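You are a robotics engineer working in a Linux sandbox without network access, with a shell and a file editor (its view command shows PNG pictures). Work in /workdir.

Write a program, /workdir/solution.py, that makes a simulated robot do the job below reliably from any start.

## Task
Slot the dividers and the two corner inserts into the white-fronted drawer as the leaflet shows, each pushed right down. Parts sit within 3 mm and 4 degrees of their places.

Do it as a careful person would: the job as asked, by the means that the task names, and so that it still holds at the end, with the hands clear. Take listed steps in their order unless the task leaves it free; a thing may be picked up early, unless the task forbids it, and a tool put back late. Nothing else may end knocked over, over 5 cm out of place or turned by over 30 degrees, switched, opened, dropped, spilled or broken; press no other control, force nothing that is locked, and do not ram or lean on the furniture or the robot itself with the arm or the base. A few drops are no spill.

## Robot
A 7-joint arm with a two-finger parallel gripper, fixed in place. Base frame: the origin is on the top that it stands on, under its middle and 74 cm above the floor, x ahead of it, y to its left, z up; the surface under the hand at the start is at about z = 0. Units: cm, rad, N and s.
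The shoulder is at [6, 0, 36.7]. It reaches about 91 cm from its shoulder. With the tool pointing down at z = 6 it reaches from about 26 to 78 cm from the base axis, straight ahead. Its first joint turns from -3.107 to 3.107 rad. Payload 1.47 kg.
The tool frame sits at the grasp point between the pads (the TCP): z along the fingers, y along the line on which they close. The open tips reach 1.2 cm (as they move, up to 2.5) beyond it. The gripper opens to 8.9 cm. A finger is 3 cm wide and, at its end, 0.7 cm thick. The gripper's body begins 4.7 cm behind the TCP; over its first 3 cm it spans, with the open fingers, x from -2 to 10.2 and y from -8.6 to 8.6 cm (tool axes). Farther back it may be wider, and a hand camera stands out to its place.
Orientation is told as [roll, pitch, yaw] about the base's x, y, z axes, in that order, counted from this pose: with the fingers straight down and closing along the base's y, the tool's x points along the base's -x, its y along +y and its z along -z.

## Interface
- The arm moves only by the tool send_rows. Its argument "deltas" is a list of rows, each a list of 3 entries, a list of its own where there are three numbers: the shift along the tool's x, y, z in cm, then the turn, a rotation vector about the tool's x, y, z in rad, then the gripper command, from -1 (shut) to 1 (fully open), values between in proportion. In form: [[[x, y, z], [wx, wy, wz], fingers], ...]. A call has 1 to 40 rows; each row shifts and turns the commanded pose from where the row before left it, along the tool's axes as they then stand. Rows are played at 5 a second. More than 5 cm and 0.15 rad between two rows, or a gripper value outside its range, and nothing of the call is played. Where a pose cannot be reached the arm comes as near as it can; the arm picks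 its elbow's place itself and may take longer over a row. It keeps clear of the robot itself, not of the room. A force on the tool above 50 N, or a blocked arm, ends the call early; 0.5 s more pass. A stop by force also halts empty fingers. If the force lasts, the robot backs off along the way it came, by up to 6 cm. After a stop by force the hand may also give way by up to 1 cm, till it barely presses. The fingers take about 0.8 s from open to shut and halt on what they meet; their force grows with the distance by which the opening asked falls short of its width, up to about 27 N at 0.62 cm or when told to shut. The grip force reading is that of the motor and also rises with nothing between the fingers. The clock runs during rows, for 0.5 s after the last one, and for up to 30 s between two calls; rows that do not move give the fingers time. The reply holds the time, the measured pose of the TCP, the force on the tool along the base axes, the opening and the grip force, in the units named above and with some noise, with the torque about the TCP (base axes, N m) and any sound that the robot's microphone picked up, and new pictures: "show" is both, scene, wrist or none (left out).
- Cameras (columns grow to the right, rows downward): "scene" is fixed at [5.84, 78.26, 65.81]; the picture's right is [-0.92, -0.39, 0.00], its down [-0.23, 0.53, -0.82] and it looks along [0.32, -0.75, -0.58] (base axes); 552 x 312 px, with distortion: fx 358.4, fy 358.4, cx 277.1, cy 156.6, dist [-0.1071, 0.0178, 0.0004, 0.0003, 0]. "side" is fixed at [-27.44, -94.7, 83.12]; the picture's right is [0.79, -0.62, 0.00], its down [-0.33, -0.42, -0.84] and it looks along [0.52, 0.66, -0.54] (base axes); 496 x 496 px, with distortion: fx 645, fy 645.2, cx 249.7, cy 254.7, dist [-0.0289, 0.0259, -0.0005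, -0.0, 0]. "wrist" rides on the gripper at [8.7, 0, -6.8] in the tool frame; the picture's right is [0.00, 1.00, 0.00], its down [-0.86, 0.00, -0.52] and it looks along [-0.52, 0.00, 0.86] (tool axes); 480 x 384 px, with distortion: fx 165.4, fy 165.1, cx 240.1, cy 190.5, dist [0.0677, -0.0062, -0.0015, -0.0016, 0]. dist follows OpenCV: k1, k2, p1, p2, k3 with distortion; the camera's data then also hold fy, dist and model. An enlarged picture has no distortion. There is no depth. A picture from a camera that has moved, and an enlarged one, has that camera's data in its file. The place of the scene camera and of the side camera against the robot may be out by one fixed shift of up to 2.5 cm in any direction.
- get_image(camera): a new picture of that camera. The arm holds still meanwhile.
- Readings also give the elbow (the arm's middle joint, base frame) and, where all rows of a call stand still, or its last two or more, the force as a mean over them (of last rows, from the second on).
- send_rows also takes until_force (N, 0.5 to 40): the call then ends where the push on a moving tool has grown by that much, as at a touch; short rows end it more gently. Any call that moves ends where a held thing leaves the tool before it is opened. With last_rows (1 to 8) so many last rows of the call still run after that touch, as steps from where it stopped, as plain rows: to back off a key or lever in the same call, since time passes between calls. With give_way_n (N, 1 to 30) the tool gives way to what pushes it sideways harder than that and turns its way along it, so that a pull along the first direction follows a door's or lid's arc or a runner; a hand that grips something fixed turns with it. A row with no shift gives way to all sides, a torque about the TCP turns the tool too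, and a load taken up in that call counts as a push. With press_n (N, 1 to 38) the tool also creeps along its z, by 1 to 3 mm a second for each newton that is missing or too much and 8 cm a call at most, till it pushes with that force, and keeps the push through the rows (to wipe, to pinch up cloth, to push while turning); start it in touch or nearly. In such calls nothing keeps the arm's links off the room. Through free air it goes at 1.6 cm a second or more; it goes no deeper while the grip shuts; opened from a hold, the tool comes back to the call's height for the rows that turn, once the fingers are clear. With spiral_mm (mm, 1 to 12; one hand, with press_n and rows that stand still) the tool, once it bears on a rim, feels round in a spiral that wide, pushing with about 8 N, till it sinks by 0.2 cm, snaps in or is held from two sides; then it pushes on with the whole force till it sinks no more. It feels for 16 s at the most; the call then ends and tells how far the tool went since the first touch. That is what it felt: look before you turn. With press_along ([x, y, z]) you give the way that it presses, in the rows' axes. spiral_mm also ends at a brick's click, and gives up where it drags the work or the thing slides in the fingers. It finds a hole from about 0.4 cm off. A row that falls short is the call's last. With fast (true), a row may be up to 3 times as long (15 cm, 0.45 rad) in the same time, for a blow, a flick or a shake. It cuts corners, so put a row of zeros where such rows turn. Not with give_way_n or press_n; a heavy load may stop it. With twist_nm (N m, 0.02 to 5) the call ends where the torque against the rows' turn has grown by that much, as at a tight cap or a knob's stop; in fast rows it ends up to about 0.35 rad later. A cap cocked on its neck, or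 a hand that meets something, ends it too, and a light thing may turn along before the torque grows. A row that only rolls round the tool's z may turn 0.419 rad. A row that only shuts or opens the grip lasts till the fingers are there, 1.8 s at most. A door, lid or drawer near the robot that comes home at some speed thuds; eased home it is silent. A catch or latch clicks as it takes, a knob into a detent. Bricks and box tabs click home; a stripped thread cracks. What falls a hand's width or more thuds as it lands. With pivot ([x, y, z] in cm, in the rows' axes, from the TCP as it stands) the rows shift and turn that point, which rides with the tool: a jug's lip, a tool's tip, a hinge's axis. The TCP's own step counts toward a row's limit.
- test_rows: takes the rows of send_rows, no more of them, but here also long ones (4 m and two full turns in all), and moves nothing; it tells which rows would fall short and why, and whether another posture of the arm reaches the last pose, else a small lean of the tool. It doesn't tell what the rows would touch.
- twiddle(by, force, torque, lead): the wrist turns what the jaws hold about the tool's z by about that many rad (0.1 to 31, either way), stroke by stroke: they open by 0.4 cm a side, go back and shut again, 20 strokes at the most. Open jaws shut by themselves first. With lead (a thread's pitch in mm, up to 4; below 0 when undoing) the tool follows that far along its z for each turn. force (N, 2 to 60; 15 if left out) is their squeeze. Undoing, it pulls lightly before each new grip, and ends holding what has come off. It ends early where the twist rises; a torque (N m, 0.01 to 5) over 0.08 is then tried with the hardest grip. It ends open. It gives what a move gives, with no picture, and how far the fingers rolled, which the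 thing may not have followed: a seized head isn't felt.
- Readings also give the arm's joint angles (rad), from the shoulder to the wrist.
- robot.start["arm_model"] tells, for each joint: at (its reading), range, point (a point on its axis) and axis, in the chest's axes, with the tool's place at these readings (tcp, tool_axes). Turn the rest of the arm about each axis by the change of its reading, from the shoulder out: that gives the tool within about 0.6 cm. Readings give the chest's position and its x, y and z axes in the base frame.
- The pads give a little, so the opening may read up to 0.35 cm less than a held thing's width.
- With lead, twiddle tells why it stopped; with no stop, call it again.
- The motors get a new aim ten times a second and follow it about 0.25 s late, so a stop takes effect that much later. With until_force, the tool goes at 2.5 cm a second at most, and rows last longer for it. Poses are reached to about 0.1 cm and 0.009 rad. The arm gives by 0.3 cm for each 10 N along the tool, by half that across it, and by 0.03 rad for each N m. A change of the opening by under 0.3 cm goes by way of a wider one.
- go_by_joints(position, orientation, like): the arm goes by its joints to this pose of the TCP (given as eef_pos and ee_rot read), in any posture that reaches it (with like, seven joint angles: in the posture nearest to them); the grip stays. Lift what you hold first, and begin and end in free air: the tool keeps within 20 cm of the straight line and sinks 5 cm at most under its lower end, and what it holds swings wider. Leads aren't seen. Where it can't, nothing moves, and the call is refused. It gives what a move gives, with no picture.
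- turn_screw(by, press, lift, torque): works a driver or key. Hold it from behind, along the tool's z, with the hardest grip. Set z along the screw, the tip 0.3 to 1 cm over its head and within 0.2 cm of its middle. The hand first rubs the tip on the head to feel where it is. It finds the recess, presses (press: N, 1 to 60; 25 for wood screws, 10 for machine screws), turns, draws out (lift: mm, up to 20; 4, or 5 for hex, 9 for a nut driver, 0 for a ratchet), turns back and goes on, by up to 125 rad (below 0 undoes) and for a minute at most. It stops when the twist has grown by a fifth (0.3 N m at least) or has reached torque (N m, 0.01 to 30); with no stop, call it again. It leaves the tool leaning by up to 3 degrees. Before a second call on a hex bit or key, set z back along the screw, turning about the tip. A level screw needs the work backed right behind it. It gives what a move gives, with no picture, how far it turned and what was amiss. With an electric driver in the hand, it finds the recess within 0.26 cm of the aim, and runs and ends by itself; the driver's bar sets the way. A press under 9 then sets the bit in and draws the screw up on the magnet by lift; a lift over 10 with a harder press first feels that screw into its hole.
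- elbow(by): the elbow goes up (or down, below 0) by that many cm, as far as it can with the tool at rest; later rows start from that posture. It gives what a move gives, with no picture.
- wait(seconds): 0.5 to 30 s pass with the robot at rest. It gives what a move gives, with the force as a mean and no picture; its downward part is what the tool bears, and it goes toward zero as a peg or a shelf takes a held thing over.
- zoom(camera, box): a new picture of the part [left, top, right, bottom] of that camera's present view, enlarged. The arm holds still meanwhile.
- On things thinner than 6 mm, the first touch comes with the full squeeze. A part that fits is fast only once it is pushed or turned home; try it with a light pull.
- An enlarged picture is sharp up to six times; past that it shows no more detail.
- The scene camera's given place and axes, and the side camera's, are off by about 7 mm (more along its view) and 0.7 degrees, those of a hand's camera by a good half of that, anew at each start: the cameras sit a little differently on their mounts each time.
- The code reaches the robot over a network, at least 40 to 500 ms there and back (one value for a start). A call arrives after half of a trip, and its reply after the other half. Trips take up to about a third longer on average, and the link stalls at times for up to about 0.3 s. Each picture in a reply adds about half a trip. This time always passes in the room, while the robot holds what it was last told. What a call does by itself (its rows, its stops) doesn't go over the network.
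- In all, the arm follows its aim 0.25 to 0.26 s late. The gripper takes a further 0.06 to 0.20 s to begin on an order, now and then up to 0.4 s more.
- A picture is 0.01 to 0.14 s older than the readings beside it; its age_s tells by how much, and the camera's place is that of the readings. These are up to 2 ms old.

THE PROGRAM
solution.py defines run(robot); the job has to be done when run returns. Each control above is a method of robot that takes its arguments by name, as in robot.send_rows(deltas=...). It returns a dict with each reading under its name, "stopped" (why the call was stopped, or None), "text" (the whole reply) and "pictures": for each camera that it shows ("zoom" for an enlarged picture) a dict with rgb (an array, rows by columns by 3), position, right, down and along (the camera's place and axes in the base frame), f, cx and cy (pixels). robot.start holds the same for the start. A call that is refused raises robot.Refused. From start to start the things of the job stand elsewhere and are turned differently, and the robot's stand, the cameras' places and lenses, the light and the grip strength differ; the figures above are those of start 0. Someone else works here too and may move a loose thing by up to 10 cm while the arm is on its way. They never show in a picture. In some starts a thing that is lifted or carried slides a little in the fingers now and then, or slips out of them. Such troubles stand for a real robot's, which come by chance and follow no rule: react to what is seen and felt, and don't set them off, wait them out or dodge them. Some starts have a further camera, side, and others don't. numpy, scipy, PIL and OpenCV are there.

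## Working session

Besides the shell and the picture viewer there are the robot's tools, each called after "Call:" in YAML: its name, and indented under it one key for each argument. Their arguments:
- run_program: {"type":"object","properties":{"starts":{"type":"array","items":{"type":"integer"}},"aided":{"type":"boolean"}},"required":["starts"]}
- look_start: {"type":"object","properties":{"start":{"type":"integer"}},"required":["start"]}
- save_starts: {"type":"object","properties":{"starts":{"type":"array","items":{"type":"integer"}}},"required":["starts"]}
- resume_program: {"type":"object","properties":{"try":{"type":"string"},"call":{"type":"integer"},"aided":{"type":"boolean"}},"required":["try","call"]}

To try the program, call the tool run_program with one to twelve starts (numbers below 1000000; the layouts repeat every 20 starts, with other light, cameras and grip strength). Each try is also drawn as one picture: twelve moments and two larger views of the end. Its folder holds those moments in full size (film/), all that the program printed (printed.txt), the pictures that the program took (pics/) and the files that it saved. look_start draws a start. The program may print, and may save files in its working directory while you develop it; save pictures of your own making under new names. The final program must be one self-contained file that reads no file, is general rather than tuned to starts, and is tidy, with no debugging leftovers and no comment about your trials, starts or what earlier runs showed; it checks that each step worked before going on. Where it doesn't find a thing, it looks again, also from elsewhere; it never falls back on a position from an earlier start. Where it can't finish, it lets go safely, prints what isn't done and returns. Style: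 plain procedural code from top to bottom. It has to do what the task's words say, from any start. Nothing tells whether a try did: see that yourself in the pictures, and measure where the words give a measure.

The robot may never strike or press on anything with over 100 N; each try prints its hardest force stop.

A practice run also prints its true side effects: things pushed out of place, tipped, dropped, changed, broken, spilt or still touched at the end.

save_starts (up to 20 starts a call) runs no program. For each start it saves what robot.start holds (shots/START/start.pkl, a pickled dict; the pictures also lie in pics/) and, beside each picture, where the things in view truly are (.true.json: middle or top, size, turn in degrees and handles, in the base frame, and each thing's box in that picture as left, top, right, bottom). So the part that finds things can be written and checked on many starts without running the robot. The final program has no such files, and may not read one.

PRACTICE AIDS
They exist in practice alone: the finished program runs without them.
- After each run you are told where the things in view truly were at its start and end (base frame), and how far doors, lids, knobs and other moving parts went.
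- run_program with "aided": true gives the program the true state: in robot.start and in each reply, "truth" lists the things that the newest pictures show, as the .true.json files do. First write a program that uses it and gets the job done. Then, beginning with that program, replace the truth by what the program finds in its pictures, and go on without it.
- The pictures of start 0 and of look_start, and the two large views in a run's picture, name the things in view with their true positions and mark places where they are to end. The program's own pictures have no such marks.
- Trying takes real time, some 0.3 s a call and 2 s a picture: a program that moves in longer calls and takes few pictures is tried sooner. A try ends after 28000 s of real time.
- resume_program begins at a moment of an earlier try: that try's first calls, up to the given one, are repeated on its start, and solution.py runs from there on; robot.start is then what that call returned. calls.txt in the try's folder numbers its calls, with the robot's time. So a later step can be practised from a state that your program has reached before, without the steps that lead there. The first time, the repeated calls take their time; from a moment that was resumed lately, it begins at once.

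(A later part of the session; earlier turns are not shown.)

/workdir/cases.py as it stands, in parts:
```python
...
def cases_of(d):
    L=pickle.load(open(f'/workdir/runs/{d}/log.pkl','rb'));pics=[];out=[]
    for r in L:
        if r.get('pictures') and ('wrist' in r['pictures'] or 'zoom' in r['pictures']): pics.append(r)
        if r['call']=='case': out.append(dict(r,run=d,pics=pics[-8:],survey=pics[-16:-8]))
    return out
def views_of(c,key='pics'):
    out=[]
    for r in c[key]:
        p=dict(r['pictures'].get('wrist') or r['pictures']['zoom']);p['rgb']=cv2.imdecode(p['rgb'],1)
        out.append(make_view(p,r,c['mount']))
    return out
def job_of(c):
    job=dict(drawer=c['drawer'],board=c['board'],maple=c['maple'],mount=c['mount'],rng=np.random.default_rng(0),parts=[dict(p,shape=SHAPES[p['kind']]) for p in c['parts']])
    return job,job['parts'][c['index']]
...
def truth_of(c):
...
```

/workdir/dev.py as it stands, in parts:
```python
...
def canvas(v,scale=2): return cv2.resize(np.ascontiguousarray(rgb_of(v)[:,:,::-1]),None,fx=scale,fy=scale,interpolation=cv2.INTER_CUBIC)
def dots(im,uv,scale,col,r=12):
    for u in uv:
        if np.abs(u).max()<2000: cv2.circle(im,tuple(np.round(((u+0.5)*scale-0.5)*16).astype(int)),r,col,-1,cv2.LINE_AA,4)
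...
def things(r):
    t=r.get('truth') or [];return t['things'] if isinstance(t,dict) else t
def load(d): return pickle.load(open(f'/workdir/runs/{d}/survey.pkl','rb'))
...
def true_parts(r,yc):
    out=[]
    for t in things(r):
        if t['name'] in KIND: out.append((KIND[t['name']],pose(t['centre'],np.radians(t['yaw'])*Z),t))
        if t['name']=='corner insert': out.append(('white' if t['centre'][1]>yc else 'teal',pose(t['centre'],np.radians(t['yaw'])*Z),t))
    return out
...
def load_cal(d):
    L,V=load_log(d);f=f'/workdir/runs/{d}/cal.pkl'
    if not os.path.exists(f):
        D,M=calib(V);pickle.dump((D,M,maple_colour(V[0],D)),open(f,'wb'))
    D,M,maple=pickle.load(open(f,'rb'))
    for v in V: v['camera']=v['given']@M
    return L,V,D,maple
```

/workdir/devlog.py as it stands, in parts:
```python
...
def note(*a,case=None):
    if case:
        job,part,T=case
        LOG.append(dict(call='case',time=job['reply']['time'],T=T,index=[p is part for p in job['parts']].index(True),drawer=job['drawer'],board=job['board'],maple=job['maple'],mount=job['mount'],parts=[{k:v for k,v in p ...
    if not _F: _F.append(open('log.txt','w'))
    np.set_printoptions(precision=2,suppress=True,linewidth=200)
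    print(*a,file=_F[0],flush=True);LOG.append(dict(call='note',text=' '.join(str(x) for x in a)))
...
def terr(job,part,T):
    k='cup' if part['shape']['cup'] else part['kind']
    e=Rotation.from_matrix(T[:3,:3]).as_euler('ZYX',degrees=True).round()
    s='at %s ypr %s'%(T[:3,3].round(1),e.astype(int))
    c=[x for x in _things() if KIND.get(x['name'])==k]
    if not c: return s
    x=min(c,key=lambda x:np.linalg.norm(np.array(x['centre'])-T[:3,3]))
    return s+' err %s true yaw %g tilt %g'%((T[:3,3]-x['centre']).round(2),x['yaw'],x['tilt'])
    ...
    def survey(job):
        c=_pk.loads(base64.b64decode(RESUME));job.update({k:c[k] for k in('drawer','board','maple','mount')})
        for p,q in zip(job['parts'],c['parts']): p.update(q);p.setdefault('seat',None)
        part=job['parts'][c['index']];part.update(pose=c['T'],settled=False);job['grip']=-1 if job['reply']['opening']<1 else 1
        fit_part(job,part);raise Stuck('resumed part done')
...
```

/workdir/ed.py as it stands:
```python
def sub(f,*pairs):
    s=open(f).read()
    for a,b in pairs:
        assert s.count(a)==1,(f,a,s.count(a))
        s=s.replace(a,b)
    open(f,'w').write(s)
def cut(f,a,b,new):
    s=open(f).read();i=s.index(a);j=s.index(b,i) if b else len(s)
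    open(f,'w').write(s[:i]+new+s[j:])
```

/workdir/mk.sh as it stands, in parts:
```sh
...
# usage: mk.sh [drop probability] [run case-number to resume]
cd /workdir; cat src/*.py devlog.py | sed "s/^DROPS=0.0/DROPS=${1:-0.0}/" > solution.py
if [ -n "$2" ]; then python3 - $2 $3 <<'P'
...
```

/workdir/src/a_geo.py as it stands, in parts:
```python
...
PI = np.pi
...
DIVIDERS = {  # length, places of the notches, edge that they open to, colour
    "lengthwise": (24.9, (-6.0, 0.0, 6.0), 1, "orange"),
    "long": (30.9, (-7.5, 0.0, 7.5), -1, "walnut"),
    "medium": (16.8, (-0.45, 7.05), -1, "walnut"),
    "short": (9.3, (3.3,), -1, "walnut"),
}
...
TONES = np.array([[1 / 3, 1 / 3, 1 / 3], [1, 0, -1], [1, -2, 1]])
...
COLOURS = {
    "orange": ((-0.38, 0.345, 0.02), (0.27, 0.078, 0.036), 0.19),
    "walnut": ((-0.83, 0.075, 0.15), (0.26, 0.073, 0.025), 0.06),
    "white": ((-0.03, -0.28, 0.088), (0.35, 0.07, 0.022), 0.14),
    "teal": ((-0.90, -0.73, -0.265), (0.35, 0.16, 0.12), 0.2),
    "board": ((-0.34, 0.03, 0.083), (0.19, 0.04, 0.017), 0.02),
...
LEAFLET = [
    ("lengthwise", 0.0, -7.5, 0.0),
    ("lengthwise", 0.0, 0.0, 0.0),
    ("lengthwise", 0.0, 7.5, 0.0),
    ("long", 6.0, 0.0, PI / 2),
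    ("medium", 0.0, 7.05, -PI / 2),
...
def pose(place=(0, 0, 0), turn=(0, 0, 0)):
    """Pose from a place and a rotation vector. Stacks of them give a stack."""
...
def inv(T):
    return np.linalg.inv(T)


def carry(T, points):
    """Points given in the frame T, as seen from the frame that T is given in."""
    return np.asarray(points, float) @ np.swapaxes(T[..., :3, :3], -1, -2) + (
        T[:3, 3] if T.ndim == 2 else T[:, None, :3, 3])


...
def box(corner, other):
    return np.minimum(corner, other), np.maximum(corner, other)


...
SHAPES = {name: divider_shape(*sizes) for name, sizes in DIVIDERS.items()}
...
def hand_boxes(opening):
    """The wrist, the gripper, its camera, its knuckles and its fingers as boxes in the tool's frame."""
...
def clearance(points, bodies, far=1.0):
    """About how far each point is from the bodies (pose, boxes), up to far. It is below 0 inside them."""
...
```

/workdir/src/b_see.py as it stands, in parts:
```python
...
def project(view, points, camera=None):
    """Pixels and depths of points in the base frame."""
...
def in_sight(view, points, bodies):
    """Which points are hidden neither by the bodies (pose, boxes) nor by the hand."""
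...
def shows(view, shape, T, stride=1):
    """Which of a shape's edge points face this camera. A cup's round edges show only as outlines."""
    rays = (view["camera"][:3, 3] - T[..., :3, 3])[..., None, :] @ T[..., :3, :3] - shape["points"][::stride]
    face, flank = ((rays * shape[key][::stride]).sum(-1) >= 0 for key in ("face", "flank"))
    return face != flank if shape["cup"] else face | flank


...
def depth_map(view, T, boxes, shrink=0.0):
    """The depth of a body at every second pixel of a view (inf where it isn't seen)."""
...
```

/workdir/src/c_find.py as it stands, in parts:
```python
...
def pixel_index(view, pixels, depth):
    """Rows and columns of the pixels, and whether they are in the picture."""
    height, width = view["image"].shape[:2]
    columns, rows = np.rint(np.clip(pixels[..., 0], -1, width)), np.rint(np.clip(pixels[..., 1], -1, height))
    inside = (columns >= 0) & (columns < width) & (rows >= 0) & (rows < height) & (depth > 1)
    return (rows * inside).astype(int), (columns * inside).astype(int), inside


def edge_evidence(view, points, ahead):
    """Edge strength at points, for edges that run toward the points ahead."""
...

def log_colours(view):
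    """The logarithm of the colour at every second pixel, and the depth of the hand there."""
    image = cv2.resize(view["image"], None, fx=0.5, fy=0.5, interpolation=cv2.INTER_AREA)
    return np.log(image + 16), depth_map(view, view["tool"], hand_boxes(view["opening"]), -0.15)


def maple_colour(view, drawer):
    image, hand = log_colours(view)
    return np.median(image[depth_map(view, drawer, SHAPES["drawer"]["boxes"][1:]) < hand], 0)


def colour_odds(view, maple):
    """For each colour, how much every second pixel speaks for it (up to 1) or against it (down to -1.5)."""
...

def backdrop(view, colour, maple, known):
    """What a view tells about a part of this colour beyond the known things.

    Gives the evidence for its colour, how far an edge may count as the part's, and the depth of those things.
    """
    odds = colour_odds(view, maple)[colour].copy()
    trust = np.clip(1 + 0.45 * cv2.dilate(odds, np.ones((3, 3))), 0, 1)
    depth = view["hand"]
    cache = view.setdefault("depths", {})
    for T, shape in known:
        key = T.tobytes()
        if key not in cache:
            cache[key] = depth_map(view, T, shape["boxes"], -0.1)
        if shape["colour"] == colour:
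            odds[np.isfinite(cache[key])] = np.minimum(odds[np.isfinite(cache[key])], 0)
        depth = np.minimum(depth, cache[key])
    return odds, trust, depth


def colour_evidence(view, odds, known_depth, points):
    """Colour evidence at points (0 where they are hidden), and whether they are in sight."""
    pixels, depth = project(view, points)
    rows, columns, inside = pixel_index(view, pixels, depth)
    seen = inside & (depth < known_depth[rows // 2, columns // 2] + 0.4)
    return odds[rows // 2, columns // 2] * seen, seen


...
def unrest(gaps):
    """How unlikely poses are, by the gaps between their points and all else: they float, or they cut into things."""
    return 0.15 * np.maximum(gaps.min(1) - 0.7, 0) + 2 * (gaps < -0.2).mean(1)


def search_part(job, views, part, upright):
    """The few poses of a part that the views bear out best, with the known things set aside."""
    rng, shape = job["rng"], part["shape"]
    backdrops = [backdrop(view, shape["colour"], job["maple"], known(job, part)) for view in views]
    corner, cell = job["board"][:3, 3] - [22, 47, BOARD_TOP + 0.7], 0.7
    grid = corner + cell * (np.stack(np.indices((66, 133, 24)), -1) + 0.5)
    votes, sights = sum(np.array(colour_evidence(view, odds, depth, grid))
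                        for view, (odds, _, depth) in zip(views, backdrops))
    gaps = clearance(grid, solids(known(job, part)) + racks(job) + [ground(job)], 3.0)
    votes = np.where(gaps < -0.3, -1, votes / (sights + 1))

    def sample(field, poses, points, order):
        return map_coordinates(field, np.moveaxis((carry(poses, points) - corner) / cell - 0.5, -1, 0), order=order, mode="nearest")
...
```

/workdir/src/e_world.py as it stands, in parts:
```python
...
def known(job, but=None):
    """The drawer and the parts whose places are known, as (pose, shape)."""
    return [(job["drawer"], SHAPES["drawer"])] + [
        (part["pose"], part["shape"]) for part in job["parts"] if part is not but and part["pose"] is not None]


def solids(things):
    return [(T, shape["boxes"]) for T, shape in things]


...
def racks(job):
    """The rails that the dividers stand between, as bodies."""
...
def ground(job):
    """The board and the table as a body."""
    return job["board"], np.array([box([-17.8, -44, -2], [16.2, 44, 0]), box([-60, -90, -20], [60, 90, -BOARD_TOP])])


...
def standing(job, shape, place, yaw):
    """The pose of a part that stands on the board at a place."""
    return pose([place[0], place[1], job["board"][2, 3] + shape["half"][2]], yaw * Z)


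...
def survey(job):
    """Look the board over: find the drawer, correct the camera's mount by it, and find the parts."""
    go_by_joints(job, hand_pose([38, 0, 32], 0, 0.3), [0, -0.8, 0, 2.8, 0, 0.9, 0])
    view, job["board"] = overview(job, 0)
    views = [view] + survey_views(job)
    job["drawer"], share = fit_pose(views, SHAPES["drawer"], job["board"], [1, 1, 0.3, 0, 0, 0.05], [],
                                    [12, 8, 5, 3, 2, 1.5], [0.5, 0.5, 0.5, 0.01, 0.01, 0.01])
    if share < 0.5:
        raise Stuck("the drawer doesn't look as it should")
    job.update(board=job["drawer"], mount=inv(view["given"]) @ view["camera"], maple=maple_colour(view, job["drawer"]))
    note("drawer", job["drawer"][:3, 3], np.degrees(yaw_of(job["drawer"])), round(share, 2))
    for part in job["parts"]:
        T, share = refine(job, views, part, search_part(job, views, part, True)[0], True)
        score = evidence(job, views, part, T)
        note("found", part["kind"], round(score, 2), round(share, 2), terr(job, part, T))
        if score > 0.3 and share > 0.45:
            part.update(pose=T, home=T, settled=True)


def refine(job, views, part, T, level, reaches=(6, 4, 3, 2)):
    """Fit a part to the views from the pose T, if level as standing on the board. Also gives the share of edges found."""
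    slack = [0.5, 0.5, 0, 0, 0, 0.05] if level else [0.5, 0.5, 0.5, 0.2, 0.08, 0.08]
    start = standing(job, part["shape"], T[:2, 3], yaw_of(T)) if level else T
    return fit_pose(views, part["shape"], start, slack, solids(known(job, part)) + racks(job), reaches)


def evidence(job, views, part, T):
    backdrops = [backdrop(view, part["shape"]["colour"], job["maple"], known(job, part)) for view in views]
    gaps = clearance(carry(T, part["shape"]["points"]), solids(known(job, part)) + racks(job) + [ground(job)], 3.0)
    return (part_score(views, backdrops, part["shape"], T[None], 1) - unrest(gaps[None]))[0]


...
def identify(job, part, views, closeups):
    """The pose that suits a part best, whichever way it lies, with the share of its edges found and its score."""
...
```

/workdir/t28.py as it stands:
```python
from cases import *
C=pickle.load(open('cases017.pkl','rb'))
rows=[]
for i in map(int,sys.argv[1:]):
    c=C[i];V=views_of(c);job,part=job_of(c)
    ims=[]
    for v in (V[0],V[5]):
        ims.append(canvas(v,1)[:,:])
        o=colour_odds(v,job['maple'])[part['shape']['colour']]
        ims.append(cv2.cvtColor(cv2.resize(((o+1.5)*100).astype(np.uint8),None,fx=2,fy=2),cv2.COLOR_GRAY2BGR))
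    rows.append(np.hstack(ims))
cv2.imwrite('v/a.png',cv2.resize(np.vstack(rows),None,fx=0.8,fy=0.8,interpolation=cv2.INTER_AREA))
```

```bash
cd /workdir && python3 - <<'P'
import pickle,numpy as np
for s in (33,36,37,43,35,44):
    L=pickle.load(open(f'runs/022_start{s}/log.pkl','rb'))
    idx=[i for i,r in enumerate(L) if r['call']=='note' and r['text'].startswith('short')][0]
    n=0
    for r in L[idx:]:
        if r['call']=='note' and 'pressed' in r['text']: print(r['text']);break
        if r['call']=='send_rows' and r['eef_pos'][0]<30 and r['eef_pos'][2]<12: print(s,r['eef_pos'],np.round(r['ee_rot'],2),r['joint angles'],r['elbow'],(r['stopped'] or '')[17:50])
P
python3 - <<'P'
import pickle
s=pickle.load(open('/workdir/shots/0/start.pkl','rb'));print(s['arm_model'])
P
```

```text
33 [28.36, 3.45, 11.01] [0.   0.   1.57] [-0.269, -0.267, 0.602, 3.084, 0.496, 0.319, 1.414] [3.35, 3.91, 65.9] 
33 [28.34, 3.42, 8.46] [0.   0.   1.57] [-0.393, -0.072, 0.668, 3.081, 0.349, 0.127, 1.499] [9.0, 2.18, 66.04]  the arm was blocked (arm near th
33 [28.35, 3.41, 8.4] [0.   0.   1.57] [-0.401, -0.066, 0.674, 3.081, 0.339, 0.122, 1.508] [9.34, 2.18, 66.05]  the arm was blocked (arm near th
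33 [28.35, 3.42, 8.4] [0.   0.   1.57] [-0.401, -0.066, 0.674, 3.081, 0.339, 0.122, 1.508] [9.34, 2.18, 66.05] 
33 [28.39, 3.35, 9.64] [0.   0.   1.57] [-0.326, -0.162, 0.641, 3.079, 0.466, 0.216, 1.424] [6.52, 2.94, 66.24] : the force on the tool changed b
  pressed -0.06 463.5
36 [28.35, 3.28, 11.09] [-0.    0.    1.57] [-0.29, -0.278, 0.621, 3.084, 0.524, 0.325, 1.381] [2.96, 4.03, 66.24] : the force on the tool changed b
36 [28.35, 3.27, 10.96] [-0.   -0.    1.57] [-0.291, -0.269, 0.623, 3.084, 0.524, 0.316, 1.381] [3.45, 3.98, 66.2] 
36 [28.39, 3.27, 8.61] [ 0.   -0.    1.58] [-0.401, -0.082, 0.682, 3.077, 0.393, 0.141, 1.454] [8.9, 2.45, 66.26]  the arm was blocked (arm near th
36 [28.38, 3.27, 8.6] [ 0.   -0.    1.58] [-0.401, -0.082, 0.682, 3.077, 0.393, 0.14, 1.456] [8.9, 2.45, 66.26]  the arm was blocked (arm near th
36 [28.38, 3.27, 8.6] [ 0.   -0.    1.58] [-0.401, -0.082, 0.682, 3.077, 0.391, 0.14, 1.456] [8.9, 2.45, 66.26] 
36 [28.39, 3.24, 9.63] [0.   0.   1.57] [-0.347, -0.164, 0.661, 3.079, 0.483, 0.218, 1.407] [6.5, 3.17, 66.46] : the force on the tool changed b
  pressed -0.01 463.9
37 [28.34, -1.76, 11.03] [0.   0.   1.57] [-0.483, -0.276, 0.583, 3.089, 0.49, 0.323, 1.185] [3.94, 4.23, 65.92] 
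37 [28.33, -1.68, 8.33] [0.   0.   1.57] [-0.607, -0.065, 0.654, 3.086, 0.34, 0.115, 1.279] [9.67, 1.1, 66.24]  the arm was blocked (arm near th
37 [28.34, -1.68, 8.32] [0.   0.   1.57] [-0.609, -0.065, 0.656, 3.086, 0.34, 0.115, 1.279] [9.67, 1.1, 66.24]  the arm was blocked (arm near th
37 [28.34, -1.68, 8.32] [0.   0.   1.57] [-0.609, -0.065, 0.656, 3.086, 0.34, 0.115, 1.279] [9.67, 1.1, 66.24] 
37 [28.3, -1.71, 9.64] [0.   0.   1.57] [-0.525, -0.169, 0.62, 3.087, 0.469, 0.216, 1.199] [6.88, 2.5, 66.28] : the force on the tool changed b
  pressed -0.04 484.2
43 [28.38, -1.81, 10.93] [ 0.   -0.    1.58] [-0.538, -0.272, 0.648, 3.082, 0.536, 0.326, 1.145] [4.32, 4.81, 65.99] 
43 [28.37, -1.75, 9.63] [ 0.   -0.    1.57] [-0.572, -0.169, 0.674, 3.082, 0.503, 0.222, 1.168] [6.99, 3.14, 66.07]  the arm was blocked (arm near th
43 [28.37, -1.74, 9.35] [ 0.   -0.    1.58] [-0.583, -0.15, 0.677, 3.082, 0.492, 0.202, 1.173] [7.57, 2.79, 66.22]  the arm was blocked (arm near th
43 [28.37, -1.74, 9.34] [ 0.   -0.    1.58] [-0.583, -0.15, 0.677, 3.082, 0.492, 0.202, 1.175] [7.57, 2.79, 66.22] 
43 [28.34, -1.61, 9.62] [0.   0.   1.58] [-0.525, -0.168, 0.621, 3.086, 0.475, 0.216, 1.192] [6.68, 2.99, 66.65] : the force on the tool changed b
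  pressed -0.09 452.1
35 [28.28, 3.23, 11.03] [ 0.   -0.    1.57] [-0.318, -0.279, 0.653, 3.081, 0.548, 0.332, 1.367] [3.34, 4.29, 65.96] 
35 [28.31, 3.25, 6.64] [0.   0.   1.57] [-0.258, 0.091, 0.178, 3.033, -0.712, 0.026, 2.206] [13.84, -1.11, 65.44] : the force on the tool changed b
35 [28.31, 3.26, 6.64] [0.   0.   1.57] [-0.26, 0.091, 0.18, 3.033, -0.71, 0.026, 2.206] [13.84, -1.11, 65.44] 
35 [28.28, 3.19, 11.18] [-0.    0.    1.57] [-0.038, -0.265, 0.269, 3.103, 0.237, 0.3, 1.571] [3.01, 1.3, 66.3] 
35 [28.29, 3.19, 11.16] [0.   0.   1.57] [-0.04, -0.264, 0.269, 3.101, 0.234, 0.302, 1.573] [3.23, 1.58, 66.18] 
35 [28.38, 3.23, 11.15] [0.   0.   1.57] [-0.042, -0.26, 0.272, 3.1, 0.232, 0.3, 1.574] [3.46, 1.6, 66.21] 
35 [28.34, 3.3, 9.61] [0.   0.   1.57] [-0.059, -0.15, 0.284, 3.094, 0.218, 0.195, 1.583] [6.53, 1.43, 66.68]  the force on the tool changed by
  pressed -0.09 474.0
44 [28.4, 8.29, 11.43] [ 0.   -0.    1.58] [0.309, -0.223, 0.061, 3.058, 0.052, 0.311, 1.881] [4.62, -0.11, 66.45] : the force on the tool changed b
44 [28.42, 8.29, 10.94] [ 0.   -0.    1.58] [0.309, -0.192, 0.059, 3.054, 0.056, 0.284, 1.874] [5.46, 0.21, 66.54] 
44 [28.38, 8.38, 6.44] [ 0.   -0.    1.58] [0.312, 0.103, 0.028, 3.028, -0.044, 0.012, 1.946] [13.82, 2.69, 65.26] : the force on the tool changed b
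44 [28.45, 8.38, 6.46] [ 0.   -0.    1.58] [0.314, 0.103, 0.026, 3.026, -0.044, 0.014, 1.948] [13.82, 2.69, 65.26] 
44 [28.45, 8.38, 10.98] [ 0.   -0.    1.58] [0.29, -0.194, 0.089, 3.056, 0.07, 0.278, 1.873] [5.63, 0.13, 66.39] 
44 [28.44, 8.38, 10.96] [ 0.   -0.    1.58] [0.29, -0.194, 0.089, 3.056, 0.07, 0.279, 1.873] [5.63, 0.13, 66.39] 
44 [28.52, 8.3, 10.95] [ 0.   -0.    1.58] [0.286, -0.192, 0.087, 3.054, 0.068, 0.279, 1.869] [5.63, 0.13, 66.39] 
44 [28.45, 8.36, 9.63] [ 0.   -0.    1.58] [0.279, -0.106, 0.096, 3.051, 0.061, 0.197, 1.878] [7.74, 1.17, 66.41]  the force on the tool changed by
  pressed -0.07 472.2
{'at': [1.29329, -0.51644, -0.75677, 2.22721, -0.35762, 1.32156, -2.44468], 'range': [[-3.05433, 3.05433], [-2.02458, 2.05949], [-3.05433, 3.05433], [-0.05236, 3.15905], [-3.05433, 3.05433], [-1.65806, 3.10669], [-3.05433, 3.05433]], 'point': [[6.0, 0.0, 0.0], [6.0, 0.0, 0.0], [2.04, -13.91, 25.48], [6.41, -11.71, 27.37], [34.97, 8.68, 25.97], [34.97, 8.68, 25.97], [40.8, 13.57, 16.28]], 'axis': [[0.0, 0.0, 1.0], [-0.9617, 0.274, 0.0], [-0.1353, -0.4749, 0.8696], [-0.5357, 0.7734, 0.339], [0.7429, 0.6225, -0.2462], [-0.6423, 0.7664, -0.0003], [0.0005, 0.0001, -1.0]], 'slides': [False, False, False, False, False, False, False], 'tcp': [40.8, 13.57, 1.3], 'tool_axes': [[-1.0, -0.0006, -0.0005], [-0.0006, 1.0, 0.0001], [0.0005, 0.0001, -1.0]]}
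```

```bash
cd /workdir && python3 - <<'P'
import pickle,numpy as np,glob,re
A=[];B=[]
for f in sorted(glob.glob('runs/0[12]*/log.pkl')):
    try: L=pickle.load(open(f,'rb'))
    except Exception as e: continue
    for r in L:
        if isinstance(r,dict) and r.get('call') in('send_rows','go_by_joints') and 'joint angles' in r:
            q=r['joint angles']
            if 'blocked' in (r['stopped'] or ''): B.append((f[5:16],r['call'],r['eef_pos'],q,r['stopped'][15:70]))
            elif q[3]>2.95: A.append(q+r['eef_pos'])
pickle.dump((A,B),open('selfc.pkl','wb'))
last=None
for b in B:
    if b[0]!=last: print(*b)
    last=b[0]
A=np.array(A);print(len(A))
for lo in np.arange(-1.2,1.3,0.2):
    m=(A[:,2]>=lo)&(A[:,2]<lo+0.2)&(A[:,9]<8.3)
    if m.any(): k=A[m][A[m,3].argmax()];print(round(lo,1),m.sum(),k)
P
```

```text
017_start24 send_rows [28.39, -8.18, 9.63] [-0.997, -0.134, 0.799, 3.04, 0.459, 0.22, -2.222] 5: the arm was blocked (arm near the robot's body); the
018_start24 send_rows [23.41, 19.65, 9.47] [-0.169, -0.063, 1.1, 2.969, 0.284, 0.209, 0.649] 24: the arm was blocked (arm near the robot's body); th
022_start33 send_rows [28.34, 3.42, 8.46] [-0.393, -0.072, 0.668, 3.081, 0.349, 0.127, 1.499] 8: the arm was blocked (arm near the robot's body); the
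022_start36 send_rows [28.39, 3.27, 8.61] [-0.401, -0.082, 0.682, 3.077, 0.393, 0.141, 1.454] 8: the arm was blocked (arm near the robot's body); the
022_start37 send_rows [28.33, -1.68, 8.33] [-0.607, -0.065, 0.654, 3.086, 0.34, 0.115, 1.279] 9: the arm was blocked (arm near the robot's body); the
022_start43 send_rows [28.37, -1.75, 9.63] [-0.572, -0.169, 0.674, 3.082, 0.503, 0.222, 1.168] 5: the arm was blocked (arm near the robot's body); the
601
-0.8 1 [ 9.620e-01  1.700e-02 -7.330e-01  3.074e+00  2.780e-01  6.100e-02
  1.517e+00  2.833e+01  3.170e+00  7.450e+00]
-0.4 2 [ 0.75   0.112 -0.326  3.007  0.93   0.045  1.061 28.23   3.23   6.57 ]
-0.2 10 [-2.970e-01  8.400e-02 -1.000e-02  3.049e+00 -5.600e-02  1.000e-02
  1.321e+00  2.835e+01 -6.650e+00  6.600e+00]
-0.0 20 [ 1.400e-01  7.200e-02  1.000e-02  3.075e+00 -3.000e-03 -7.000e-03
  1.728e+00  2.825e+01  3.420e+00  6.580e+00]
```

```bash
cd /workdir && cat > t40.py <<'P'
from cases import *
C=[c for s in (34,37,38,39,40,41,42) for c in cases_of(f'022_start{s}')]
pickle.dump(C,open('cases022.pkl','wb'));print([(i,c['run'][-2:]) for i,c in enumerate(C)])
P
python3 t40.py; sed -i "s/^C=pickle.load(open('cases017.pkl','rb'))/C=pickle.load(open(sys.argv.pop(1)+'.pkl','rb'))/" t28.py; python3 t28.py cases022 0 20
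```

```text
[(0, '34'), (1, '34'), (2, '34'), (3, '34'), (4, '34'), (5, '34'), (6, '34'), (7, '37'), (8, '37'), (9, '38'), (10, '38'), (11, '38'), (12, '39'), (13, '39'), (14, '39'), (15, '39'), (16, '39'), (17, '39'), (18, '39'), (19, '39'), (20, '40'), (21, '40'), (22, '40'), (23, '40'), (24, '40'), (25, '40'), (26, '40'), (27, '40'), (28, '40'), (29, '40'), (30, '41'), (31, '41'), (32, '41'), (33, '41'), (34, '41'), (35, '41'), (36, '41'), (37, '41'), (38, '41'), (39, '41'), (40, '41'), (41, '41'), (42, '42')]
```

View /workdir/v/a.png

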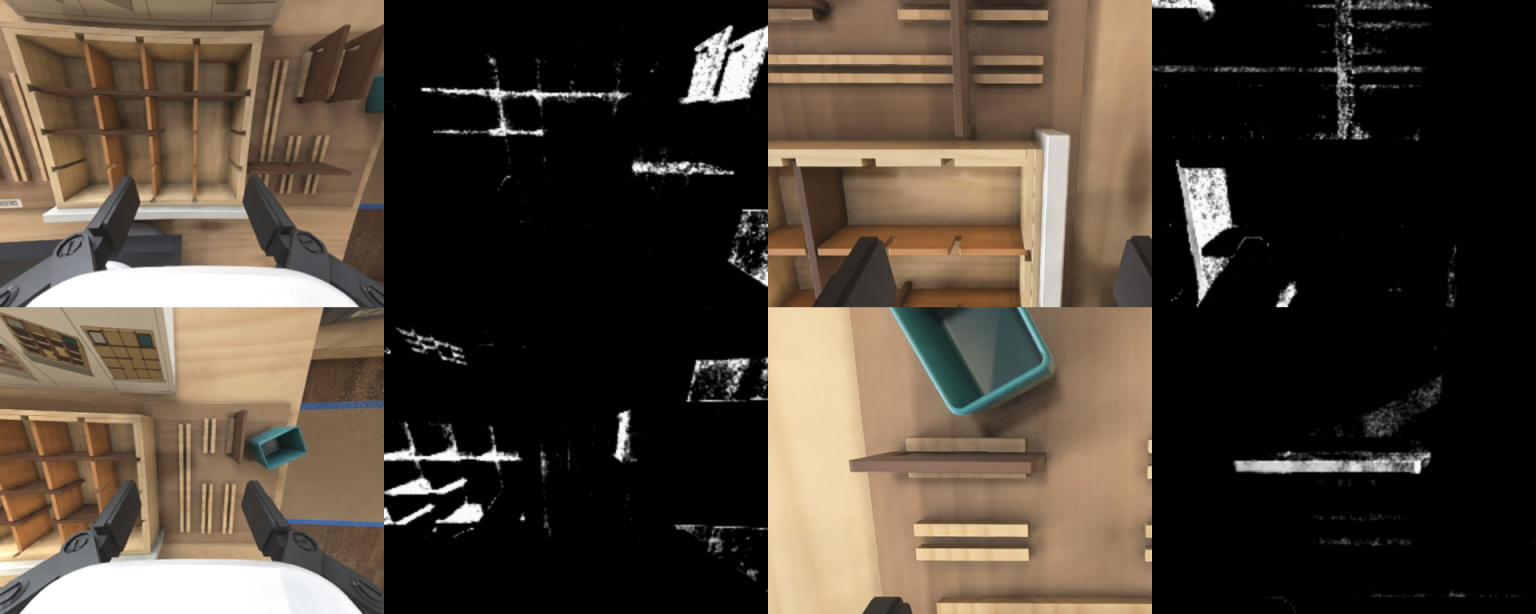

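```bash
cd /workdir && python3 - <<'P'
from ed import *
sub('src/c_find.py',
('''def backdrop(view, colour, maple, known):
    """What a view tells about a part of this colour beyond the known things.

    Gives the evidence for its colour, how far an edge may count as the part's, and the depth of those things.
    """
    odds = colour_odds(view, maple)[colour].copy()
    trust = np.clip(1 + 0.45 * cv2.dilate(odds, np.ones((3, 3))), 0, 1)
    depth = view["hand"]
    cache = view.setdefault("depths", {})
    for T, shape in known:
''','''def backdrop(job, view, part):
    """What a view tells about a part, beyond the other things that are known.

    Gives the evidence for its colour, how far an edge may count as the part's, and the depth of those things.
    The room around the board has the colours of wood too, so there they count for little.
    """
    colour = part["shape"]["colour"]
    odds = colour_odds(view, job["maple"])[colour].copy()
    trust = np.clip(1 + 0.45 * cv2.dilate(odds, np.ones((3, 3))), 0, 1)
    if not part["shape"]["cup"]:
        around = np.isinf(depth_map(view, job["board"], np.array([box([-23, -47, 0], [19, 46, 5])])))
        odds[around] = np.minimum(odds[around], 0.2)
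    depth = view["hand"]
    cache = view.setdefault("depths", {})
    for T, shape in known(job, part):
'''),
('''    backdrops = [backdrop(view, shape["colour"], job["maple"], known(job, part)) for view in views]
    corner''','''    backdrops = [backdrop(job, view, part) for view in views]
    corner'''))
sub('src/e_world.py',('''[backdrop(view, part["shape"]["colour"], job["maple"], known(job, part)) for view in views]''','[backdrop(job, view, part) for view in views]'))
P
cat > t41.py <<'P'
from cases import *
C=pickle.load(open('cases022.pkl','rb'))
for i in map(int,sys.argv[1:]):
    c=C[i];job,part=job_of(c);V=views_of(c);t0=time.time()
    tr=truth_of(c)[0]
    if i<7:
        for T in (pose(tr['centre'],PI/2*Z),pose(tr['centre'],-PI/2*Z)):
            print('  true',refine(job,V[1::2],part,T,False,(4,3,2))[1].round(2),evidence(job,V,part,T).round(2),[evidence(job,[v],part,T).round(2) for v in V])
    T,share,score=identify(job,part,V[::2],V[1::2])
    print(i,terr(job,part,T),tr['centre'],tr['yaw'],tr['tilt'],round(share,2),round(score,2),round(time.time()-t0),flush=True)
    if 0<i<7:
        W=views_of(c,'survey')
        for up in (True,False):
            T=search_part(job,W,part,up)[0];print('   survey',terr(job,part,T),evidence(job,W,part,T).round(2))
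P
python3 t41.py 0 1 & python3 t41.py 20 22 23; wait
```

```text
20 at [ 43.9 -31.2   3.7] ypr [0 0 0] [44.0, -31.2, 3.7] 0.0 0 0.48 0.36 22
  true 0.68 -0.19 [np.float64(0.06), np.float64(-0.01), np.float64(-0.09), np.float64(-0.07), np.float64(-0.31), np.float64(-0.09), np.float64(-0.16), np.float64(-0.13)]
  true 0.62 -0.26 [np.float64(0.02), np.float64(-0.11), np.float64(-0.12), np.float64(-0.1), np.float64(-0.28), np.float64(-0.12), np.float64(-0.17), np.float64(-0.17)]
0 at [18.2 35.7  3.7] ypr [55  0  0] [27.4, -33.4, 4.7] 90.0 0 0.0 0.0 22
22 at [ 44.  -31.2   3.7] ypr [0 0 0] [44.0, -31.2, 3.7] 0.0 0 0.48 0.27 17
  true 0.6 -0.08 [np.float64(-0.07), np.float64(-0.22), np.float64(0.04), np.float64(-0.09), np.float64(0.07), np.float64(-0.2), np.float64(0.05), np.float64(-0.0)]
  true 0.52 -0.17 [np.float64(-0.09), np.float64(-0.27), np.float64(-0.03), np.float64(-0.12), np.float64(-0.01), np.float64(-0.25), np.float64(0.01), np.float64(-0.06)]
1 at [21.7 12.4 11.8] ypr [ 35  -1 -31] [27.4, -33.4, 4.7] 90.0 0 0.0 0.0 18
   survey at [ 26.8 -33.4   3.7] ypr [89  0  0] 0.13
   survey at [ 27.4 -33.3   5.7] ypr [89  2 19] 0.23
23 at [ 44.  -31.2   3.7] ypr [0 0 0] [44.0, -31.2, 3.7] 0.0 0 0.46 0.4 20
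```

```bash
cd /workdir && cat > t42.py <<'P'
from cases import *
out={}
for s in range(33,45):
    L,V,D,maple=load_cal(f'022_start{s}')
    yc=D[1,3];homes=[(33.5,22.8),(33.5,28),(33.5,33.2),(33.5,-22.8),(26.7,-28),(26.7,-33.2),(44,-28),(44,-33.2)]
    job=dict(board=D,drawer=D,parts=[])
    for (kind,*_),(x,y) in zip(LEAFLET,homes):
        T=standing(job,SHAPES[kind],[x,round(yc)+y],0);job['parts'].append(dict(kind=kind,shape=SHAPES[kind],pose=T,home=T))
    bodies=solids(known(job))+racks(job);rec={}
    for v in V[1:9]:
        tones=(np.log(v['image']+16)-maple)@TONES.T
        def samp(name,P):
            px,d=project(v,P);r,c,ins=pixel_index(v,px,d);ok=ins&in_sight(v,P,[(T,b+np.array([-1,1])[:,None]*0.1) for T,b in bodies])
            rec.setdefault(name,[]).append(tones[r[ok],c[ok]])
        for p in job['parts']:
            a=p['shape']['half'][0]-0.5;col=p['shape']['colour'];x=np.arange(-a,a,0.25)
            x=x[np.abs(x[:,None]-np.array(DIVIDERS[p['kind']][1])).min(1)>0.9]
            samp(col+' top',carry(p['pose'],np.c_[x,0*x,0*x+2.85]))
            for sg in (-1,1):
                eye=carry(inv(p['pose']),v['camera'][:3,3])
                if sg*eye[1]>4:
                    for z in (0,1,2): samp(col+' face%+d'%sg,carry(p['pose'],np.c_[x,0*x+sg*0.42,0*x+z]))
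        g=np.stack(np.meshgrid(np.arange(-15,14,1.),[-43,-36,-30.6,-25.4,-20,20,25.4,30.6,36]),-1).reshape(-1,2)
        samp('board',carry(D,np.c_[g,0*g[:,0]+0.01]))
    rec={k:np.vstack(x) for k,x in rec.items()};out[s]=rec
    print(s,maple.round(2),*['| %s %s'%(k,np.median(rec[k],0).round(2)) for k in ('walnut top','walnut face+1','walnut face-1','board')],rec['board'].std(0).round(2),flush=True)
pickle.dump(out,open('tones022.pkl','wb'))
P
python3 t42.py
```

```text
33 [5.36 5.18 4.95] | walnut top [-0.42  0.04  0.15] | walnut face+1 [-0.85  0.05  0.15] | walnut face-1 [-0.81  0.11  0.17] | board [-0.37  0.02  0.1 ] [0.2  0.18 0.08]
34 [5.14 4.97 4.74] | walnut top [-0.47  0.03  0.11] | walnut face+1 [-0.8   0.09  0.12] | walnut face-1 [-0.98 -0.01  0.12] | board [-0.37  0.    0.07] [0.18 0.17 0.08]
35 [5.31 5.11 4.82] | walnut top [-0.33 -0.03  0.13] | walnut face+1 [-0.83  0.08  0.15] | walnut face-1 [-0.8   0.06  0.14] | board [-0.4  -0.    0.07] [0.2 0.2 0.1]
36 [5.35 5.21 5.  ] | walnut top [-0.55  0.    0.16] | walnut face+1 [-0.96  0.07  0.16] | walnut face-1 [-1.01  0.05  0.17] | board [-0.45  0.01  0.1 ] [0.2  0.18 0.08]
37 [5.41 5.28 5.01] | walnut top [-0.44 -0.02  0.14] | walnut face+1 [-1.05  0.05  0.17] | walnut face-1 [-0.91  0.1   0.15] | board [-0.55  0.03  0.09] [0.23 0.18 0.08]
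38 [5.37 5.27 5.06] | walnut top [-0.52  0.03  0.15] | walnut face+1 [-1.06  0.09  0.17] | walnut face-1 [-0.9   0.1   0.16] | board [-0.52  0.04  0.1 ] [0.2  0.19 0.09]
39 [5.41 5.26 5.01] | walnut top [-0.47 -0.02  0.15] | walnut face+1 [-1.04  0.12  0.18] | walnut face-1 [-1.08  0.07  0.16] | board [-0.57  0.04  0.09] [0.24 0.19 0.09]
40 [5.28 5.11 4.84] | walnut top [-0.5  -0.04  0.12] | walnut face+1 [-0.89  0.04  0.13] | walnut face-1 [-1.02 -0.05  0.14] | board [-0.42 -0.02  0.07] [0.24 0.18 0.07]
41 [5.34 5.21 4.97] | walnut top [-0.35  0.    0.15] | walnut face+1 [-0.97  0.08  0.18] | walnut face-1 [-0.82  0.15  0.15] | board [-0.48  0.06  0.09] [0.23 0.13 0.05]
42 [5.34 5.18 4.91] | walnut top [-0.55 -0.01  0.15] | walnut face+1 [-1.16  0.08  0.16] | walnut face-1 [-1.09  0.07  0.15] | board [-0.53  0.03  0.09] [0.19 0.14 0.06]
43 [5.32 5.21 5.  ] | walnut top [-0.47  0.01  0.14] | walnut face+1 [-1.    0.08  0.16] | walnut face-1 [-1.01  0.07  0.15] | board [-0.53  0.02  0.09] [0.21 0.19 0.09]
44 [5.09 4.94 4.67] | walnut top [-0.44  0.02  0.14] | walnut face+1 [-0.75  0.08  0.15] | walnut face-1 [-0.93 -0.04  0.16] | board [-0.38 -0.01  0.08] [0.19 0.19 0.09]
```

```bash
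cd /workdir && cat > t43.py <<'P'
from cases import *
C=pickle.load(open('cases022.pkl','rb'))
c=C[1];job,part=job_of(c);V=views_of(c);tr=truth_of(c)[0];shape=part['shape']
T=pose(tr['centre'],PI/2*Z);ims=[]
gaps = clearance(carry(T, shape["points"]), solids(known(job, part)) + racks(job) + [ground(job)], 3.0);print(gaps.min(),unrest(gaps[None]))
for v in V:
    odds,trust,depth=backdrop(job,v,part)
    e,s=colour_evidence(v,odds,depth,carry(T,shape['body']))
    P=carry(T,shape['points']);w,seen=colour_evidence(v,trust,depth,P);seen&=shows(v,shape,T)
    ee=edge_evidence(v,P,carry(T,shape['points']+0.1*shape['along']))
    print(s.sum(),e[s].mean().round(2),seen.sum(),w[seen].mean().round(2),ee[seen].mean().round(2))
    im=canvas(v,1);o=cv2.cvtColor(cv2.resize(((odds+1.5)*100).astype(np.uint8),None,fx=2,fy=2),cv2.COLOR_GRAY2BGR)
    dots(o,project(v,carry(T,shape['body']))[0],1,(0,0,255),16)
    ims.append(np.vstack([im,o]))
cv2.imwrite('v/a.png',np.hstack([ims[k] for k in (1,3,5,6)])[:,:])
P
python3 t43.py
```

```text
-0.027965521503169555 [0.]
40 -0.22 185 0.94 0.26
40 -0.69 185 0.83 0.31
40 -0.01 185 0.91 0.33
40 -0.48 185 0.87 0.35
40 0.08 176 0.96 0.33
40 -0.87 176 0.83 0.39
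40 0.18 176 0.95 0.27
40 -0.13 176 0.95 0.32
```

View /workdir/v/a.png

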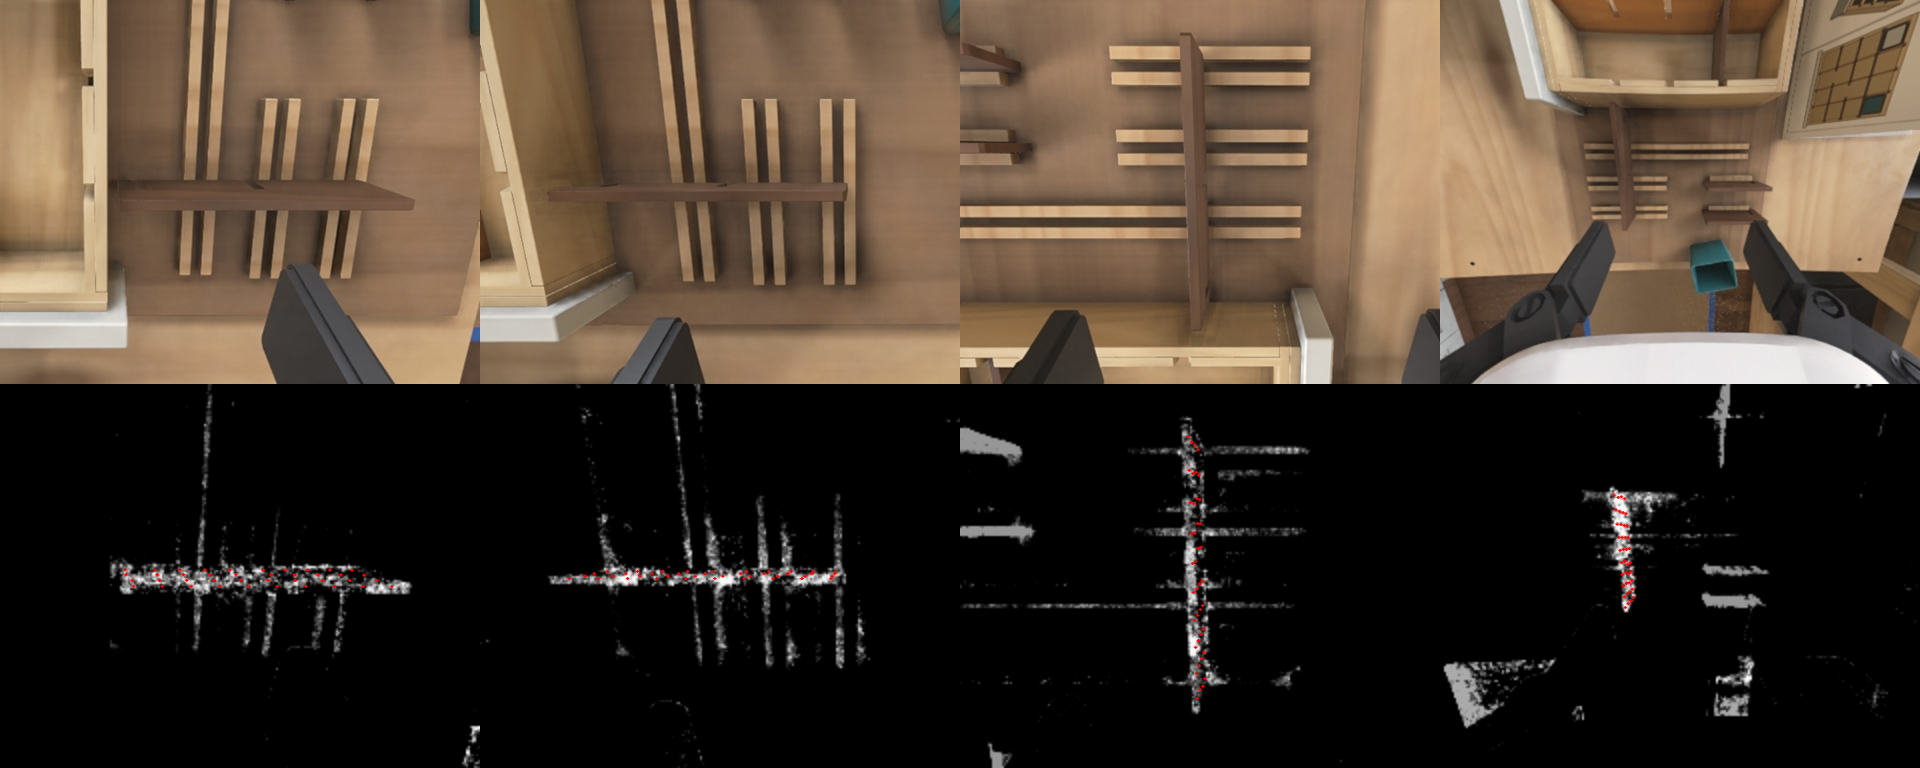

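```bash
cd /workdir && python3 - <<'P'
from ed import *
cut('src/c_find.py','def log_colours','def backdrop','''def tones_of(view):
    """The tones at every second pixel of a view. Also notes the depth of the hand there."""
    view["hand"] = depth_map(view, view["tool"], hand_boxes(view["opening"]), -0.15)
    image = cv2.resize(view["image"], None, fx=0.5, fy=0.5, interpolation=cv2.INTER_AREA)
    return cv2.medianBlur((np.log(image + 16) @ TONES.T).astype(np.float32), 3)


def board_tones(views, drawer):
    """The tones that the board has in this light."""
    board, samples = np.array([box([-17, -43, -1], [15, 43, 0])]), []
    for view in views:
        tones, hidden = tones_of(view), depth_map(view, drawer, SHAPES["drawer"]["boxes"], -0.3)
        samples.append(tones[depth_map(view, drawer, board) < np.minimum(view["hand"], hidden)])
    return np.median(np.vstack(samples), 0)


def colour_odds(view, light):
    """For each colour, how much every second pixel speaks for it (up to 1) or against it (down to -1.5)."""
    if "odds" not in view:
        tones, likely = tones_of(view) - light, {}
        for name, mean, spread, fade in COLOURS:
            miss = tones - mean
            miss[..., 1] += fade * miss[..., 0]
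            likely[name] = likely.get(name, 0) + (1 + ((miss / spread) ** 2).sum(2) / 6) ** -4.5 / np.prod(spread)
        total = sum(likely.values())
        view["odds"] = {name: np.clip(0.5 * np.log(p / (total - p + 1e-9) + 1e-9) + 0.3, -1.5, 1)
                        for name, p in likely.items()}
    return view["odds"]


''')
sub('src/c_find.py',('job["maple"]','job["light"]'))
sub('src/e_world.py',('maple=maple_colour(view, job["drawer"])','light=board_tones(views, job["drawer"])'))
sub('devlog.py',("maple=job['maple']","light=job['light']"),("'maple','mount'","'light','mount'"))
sub('dev.py',("maple_colour(V[0],D)","None"))
P
cat >> dev.py <<'P'
def light_of(d):
    f=f'/workdir/runs/{d}/light.pkl'
    if not os.path.exists(f):
        L,V,D,_=load_cal(d);pickle.dump(board_tones(V[:9],D),open(f,'wb'))
    return pickle.load(open(f,'rb'))
P
sed -i "s/maple=c\['maple'\]/light=c['light'] if 'light' in c else light_of(c['run'].replace('018_start','017_start').replace('019_start','017_start'))/" cases.py; sed -i "s/job\['maple'\]/job['light']/" t28.py
cat > t42.py <<'P'
from cases import *
out={};rng=np.random.default_rng(0)
for d in [f'022_start{s}' for s in range(33,45)][int(sys.argv[1])::2]+[f'017_start{s}' for s in (21,32,24,27)][int(sys.argv[1])::2]:
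    L,V,D,_=load_cal(d);light=light_of(d)
    yc=D[1,3];homes=[(33.5,22.8),(33.5,28),(33.5,33.2),(33.5,-22.8),(26.7,-28),(26.7,-33.2),(44,-28),(44,-33.2)]
    job=dict(board=D,drawer=D,parts=[])
    for (kind,*_),(x,y) in zip(LEAFLET,homes):
        T=standing(job,SHAPES[kind],[x,round(yc)+y],0);job['parts'].append(dict(kind=kind,shape=SHAPES[kind],pose=T,home=T))
    seen=set()
    for v in V[:9]:
        for k,T,t in true_parts(v['r'],yc):
            if k in('teal','white') and k not in seen: seen.add(k);job['parts'].append(dict(kind=k,shape=SHAPES[k],pose=T,home=T))
    rec={}
    for v in V[0:9]:
        tones=tones_of(v)-light;lab=[];dep=[]
        for p in job['parts']:
            dep.append(depth_map(v,p['pose'],p['shape']['boxes']));lab.append(p['shape']['colour'])
        dep.append(depth_map(v,D,SHAPES['drawer']['boxes'][1:]));lab.append('maple')
        dep.append(depth_map(v,D,SHAPES['drawer']['boxes'][:1]));lab.append('front')
        for T,b in racks(job): dep.append(depth_map(v,T,b+np.array([-1,1])[:,None]*[1.5,0.1,0.1]));lab.append('rail')
        dep.append(depth_map(v,D,np.array([box([-17,-43,-1],[15,43,0])])));lab.append('board')
        dep.append(depth_map(v,v['tool'],hand_boxes(v['opening']),-0.6));lab.append('hand')
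        dep=np.array(dep);w=dep.argmin(0);dm=dep.min(0);lab=np.array(lab)[w];lab[np.isinf(dm)]='none'
        z=(v['camera'][2,3]+np.where(np.isfinite(dm),dm,0)*(v['rays']@v['camera'][2,:3]).reshape(dm.shape))
        for k in('walnut','orange','teal','white','maple','board'):
            m=lab==k;inner=cv2.erode(m.astype(np.uint8),np.ones((3,3)))>0
            rec.setdefault(k,[]).append(tones[inner])
            if k in('walnut','orange'): rec.setdefault(k+' top',[]).append(tones[inner&(z>D[2,3]+5.49)])
    rec={k:np.vstack(x) for k,x in rec.items()};out[d]={k:x[rng.permutation(len(x))[:3000]] for k,x in rec.items()}
    print(d,light.round(2),*['| %s %s'%(k,np.median(rec[k],0).round(2)) for k in ('walnut top','walnut','orange top')],len(rec['walnut top']),flush=True)
pickle.dump(out,open(f'tones022_{sys.argv[1]}.pkl','wb'))
P
python3 t42.py 0 & python3 t42.py 1; wait
```

```text
Shell command timed out.
Tool interaction exceeded 880.0 seconds.
```

```bash

```

```text
(no output)
```

```bash
cd /workdir; ps aux --sort=-%mem | head -5 | cut -c1-150; free -m; ls -la runs/022_start3*/log.pkl runs/017_start*/log.pkl runs/*/light.pkl tones022*; df -h . | tail -1
```

```text
USER       PID %CPU %MEM    VSZ   RSS TTY      STAT START   TIME COMMAND
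root         1  0.6  0.3  69244 12712 ?        S<Ll Dec21   3:47 /process_api --firecracker-init --addr 0.0.0.0:2024 --max-ws-buffer-size 32768 --bloc
agent     7205  0.2  0.1   5392  4252 ?        Ss   02:53   0:00 bash /dev/fd/3
agent     7218  0.0  0.1   7112  4232 ?        R    02:53   0:00 ps aux --sort=-%mem
               total        used        free      shared  buff/cache   available
Mem:            3987         276        3809          13          51        3710
Swap:              0           0           0
-rw-r--r-- 1 agent agent       160 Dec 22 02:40 runs/017_start21/light.pkl
-rw-r--r-- 1 agent agent  45256742 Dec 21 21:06 runs/017_start21/log.pkl
-rw-r--r-- 1 agent agent  89540030 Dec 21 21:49 runs/017_start24/log.pkl
-rw-r--r-- 1 agent agent 106877562 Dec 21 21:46 runs/017_start27/log.pkl
-rw-r--r-- 1 agent agent       160 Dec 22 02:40 runs/017_start32/light.pkl
-rw-r--r-- 1 agent agent 116944729 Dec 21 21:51 runs/017_start32/log.pkl
-rw-r--r-- 1 agent agent       160 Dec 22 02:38 runs/022_start33/light.pkl
-rw-r--r-- 1 agent agent  11934986 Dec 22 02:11 runs/022_start33/log.pkl
-rw-r--r-- 1 agent agent       160 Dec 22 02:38 runs/022_start34/light.pkl
-rw-r--r-- 1 agent agent  35103068 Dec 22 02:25 runs/022_start34/log.pkl
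-rw-r--r-- 1 agent agent       160 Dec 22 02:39 runs/022_start35/light.pkl
-rw-r--r-- 1 agent agent  11828467 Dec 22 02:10 runs/022_start35/log.pkl
-rw-r--r-- 1 agent agent       160 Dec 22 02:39 runs/022_start36/light.pkl
-rw-r--r-- 1 agent agent  11909152 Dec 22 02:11 runs/022_start36/log.pkl
-rw-r--r-- 1 agent agent       160 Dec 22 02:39 runs/022_start37/light.pkl
-rw-r--r-- 1 agent agent  15967127 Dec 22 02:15 runs/022_start37/log.pkl
-rw-r--r-- 1 agent agent       160 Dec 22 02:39 runs/022_start38/light.pkl
-rw-r--r-- 1 agent agent  18270928 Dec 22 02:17 runs/022_start38/log.pkl
-rw-r--r-- 1 agent agent       160 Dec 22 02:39 runs/022_start39/light.pkl
-rw-r--r-- 1 agent agent  27167054 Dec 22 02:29 runs/022_start39/log.pkl
-rw-r--r-- 1 agent agent       160 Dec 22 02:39 runs/022_start40/light.pkl
-rw-r--r-- 1 agent agent       160 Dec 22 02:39 runs/022_start41/light.pkl
-rw-r--r-- 1 agent agent       160 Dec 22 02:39 runs/022_start42/light.pkl
-rw-r--r-- 1 agent agent       160 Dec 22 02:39 runs/022_start43/light.pkl
-rw-r--r-- 1 agent agent       160 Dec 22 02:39 runs/022_start44/light.pkl
-rw-r--r-- 1 agent agent   1665614 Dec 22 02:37 tones022.pkl
/dev/vda        252G  4.9G   77G   7% /
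```

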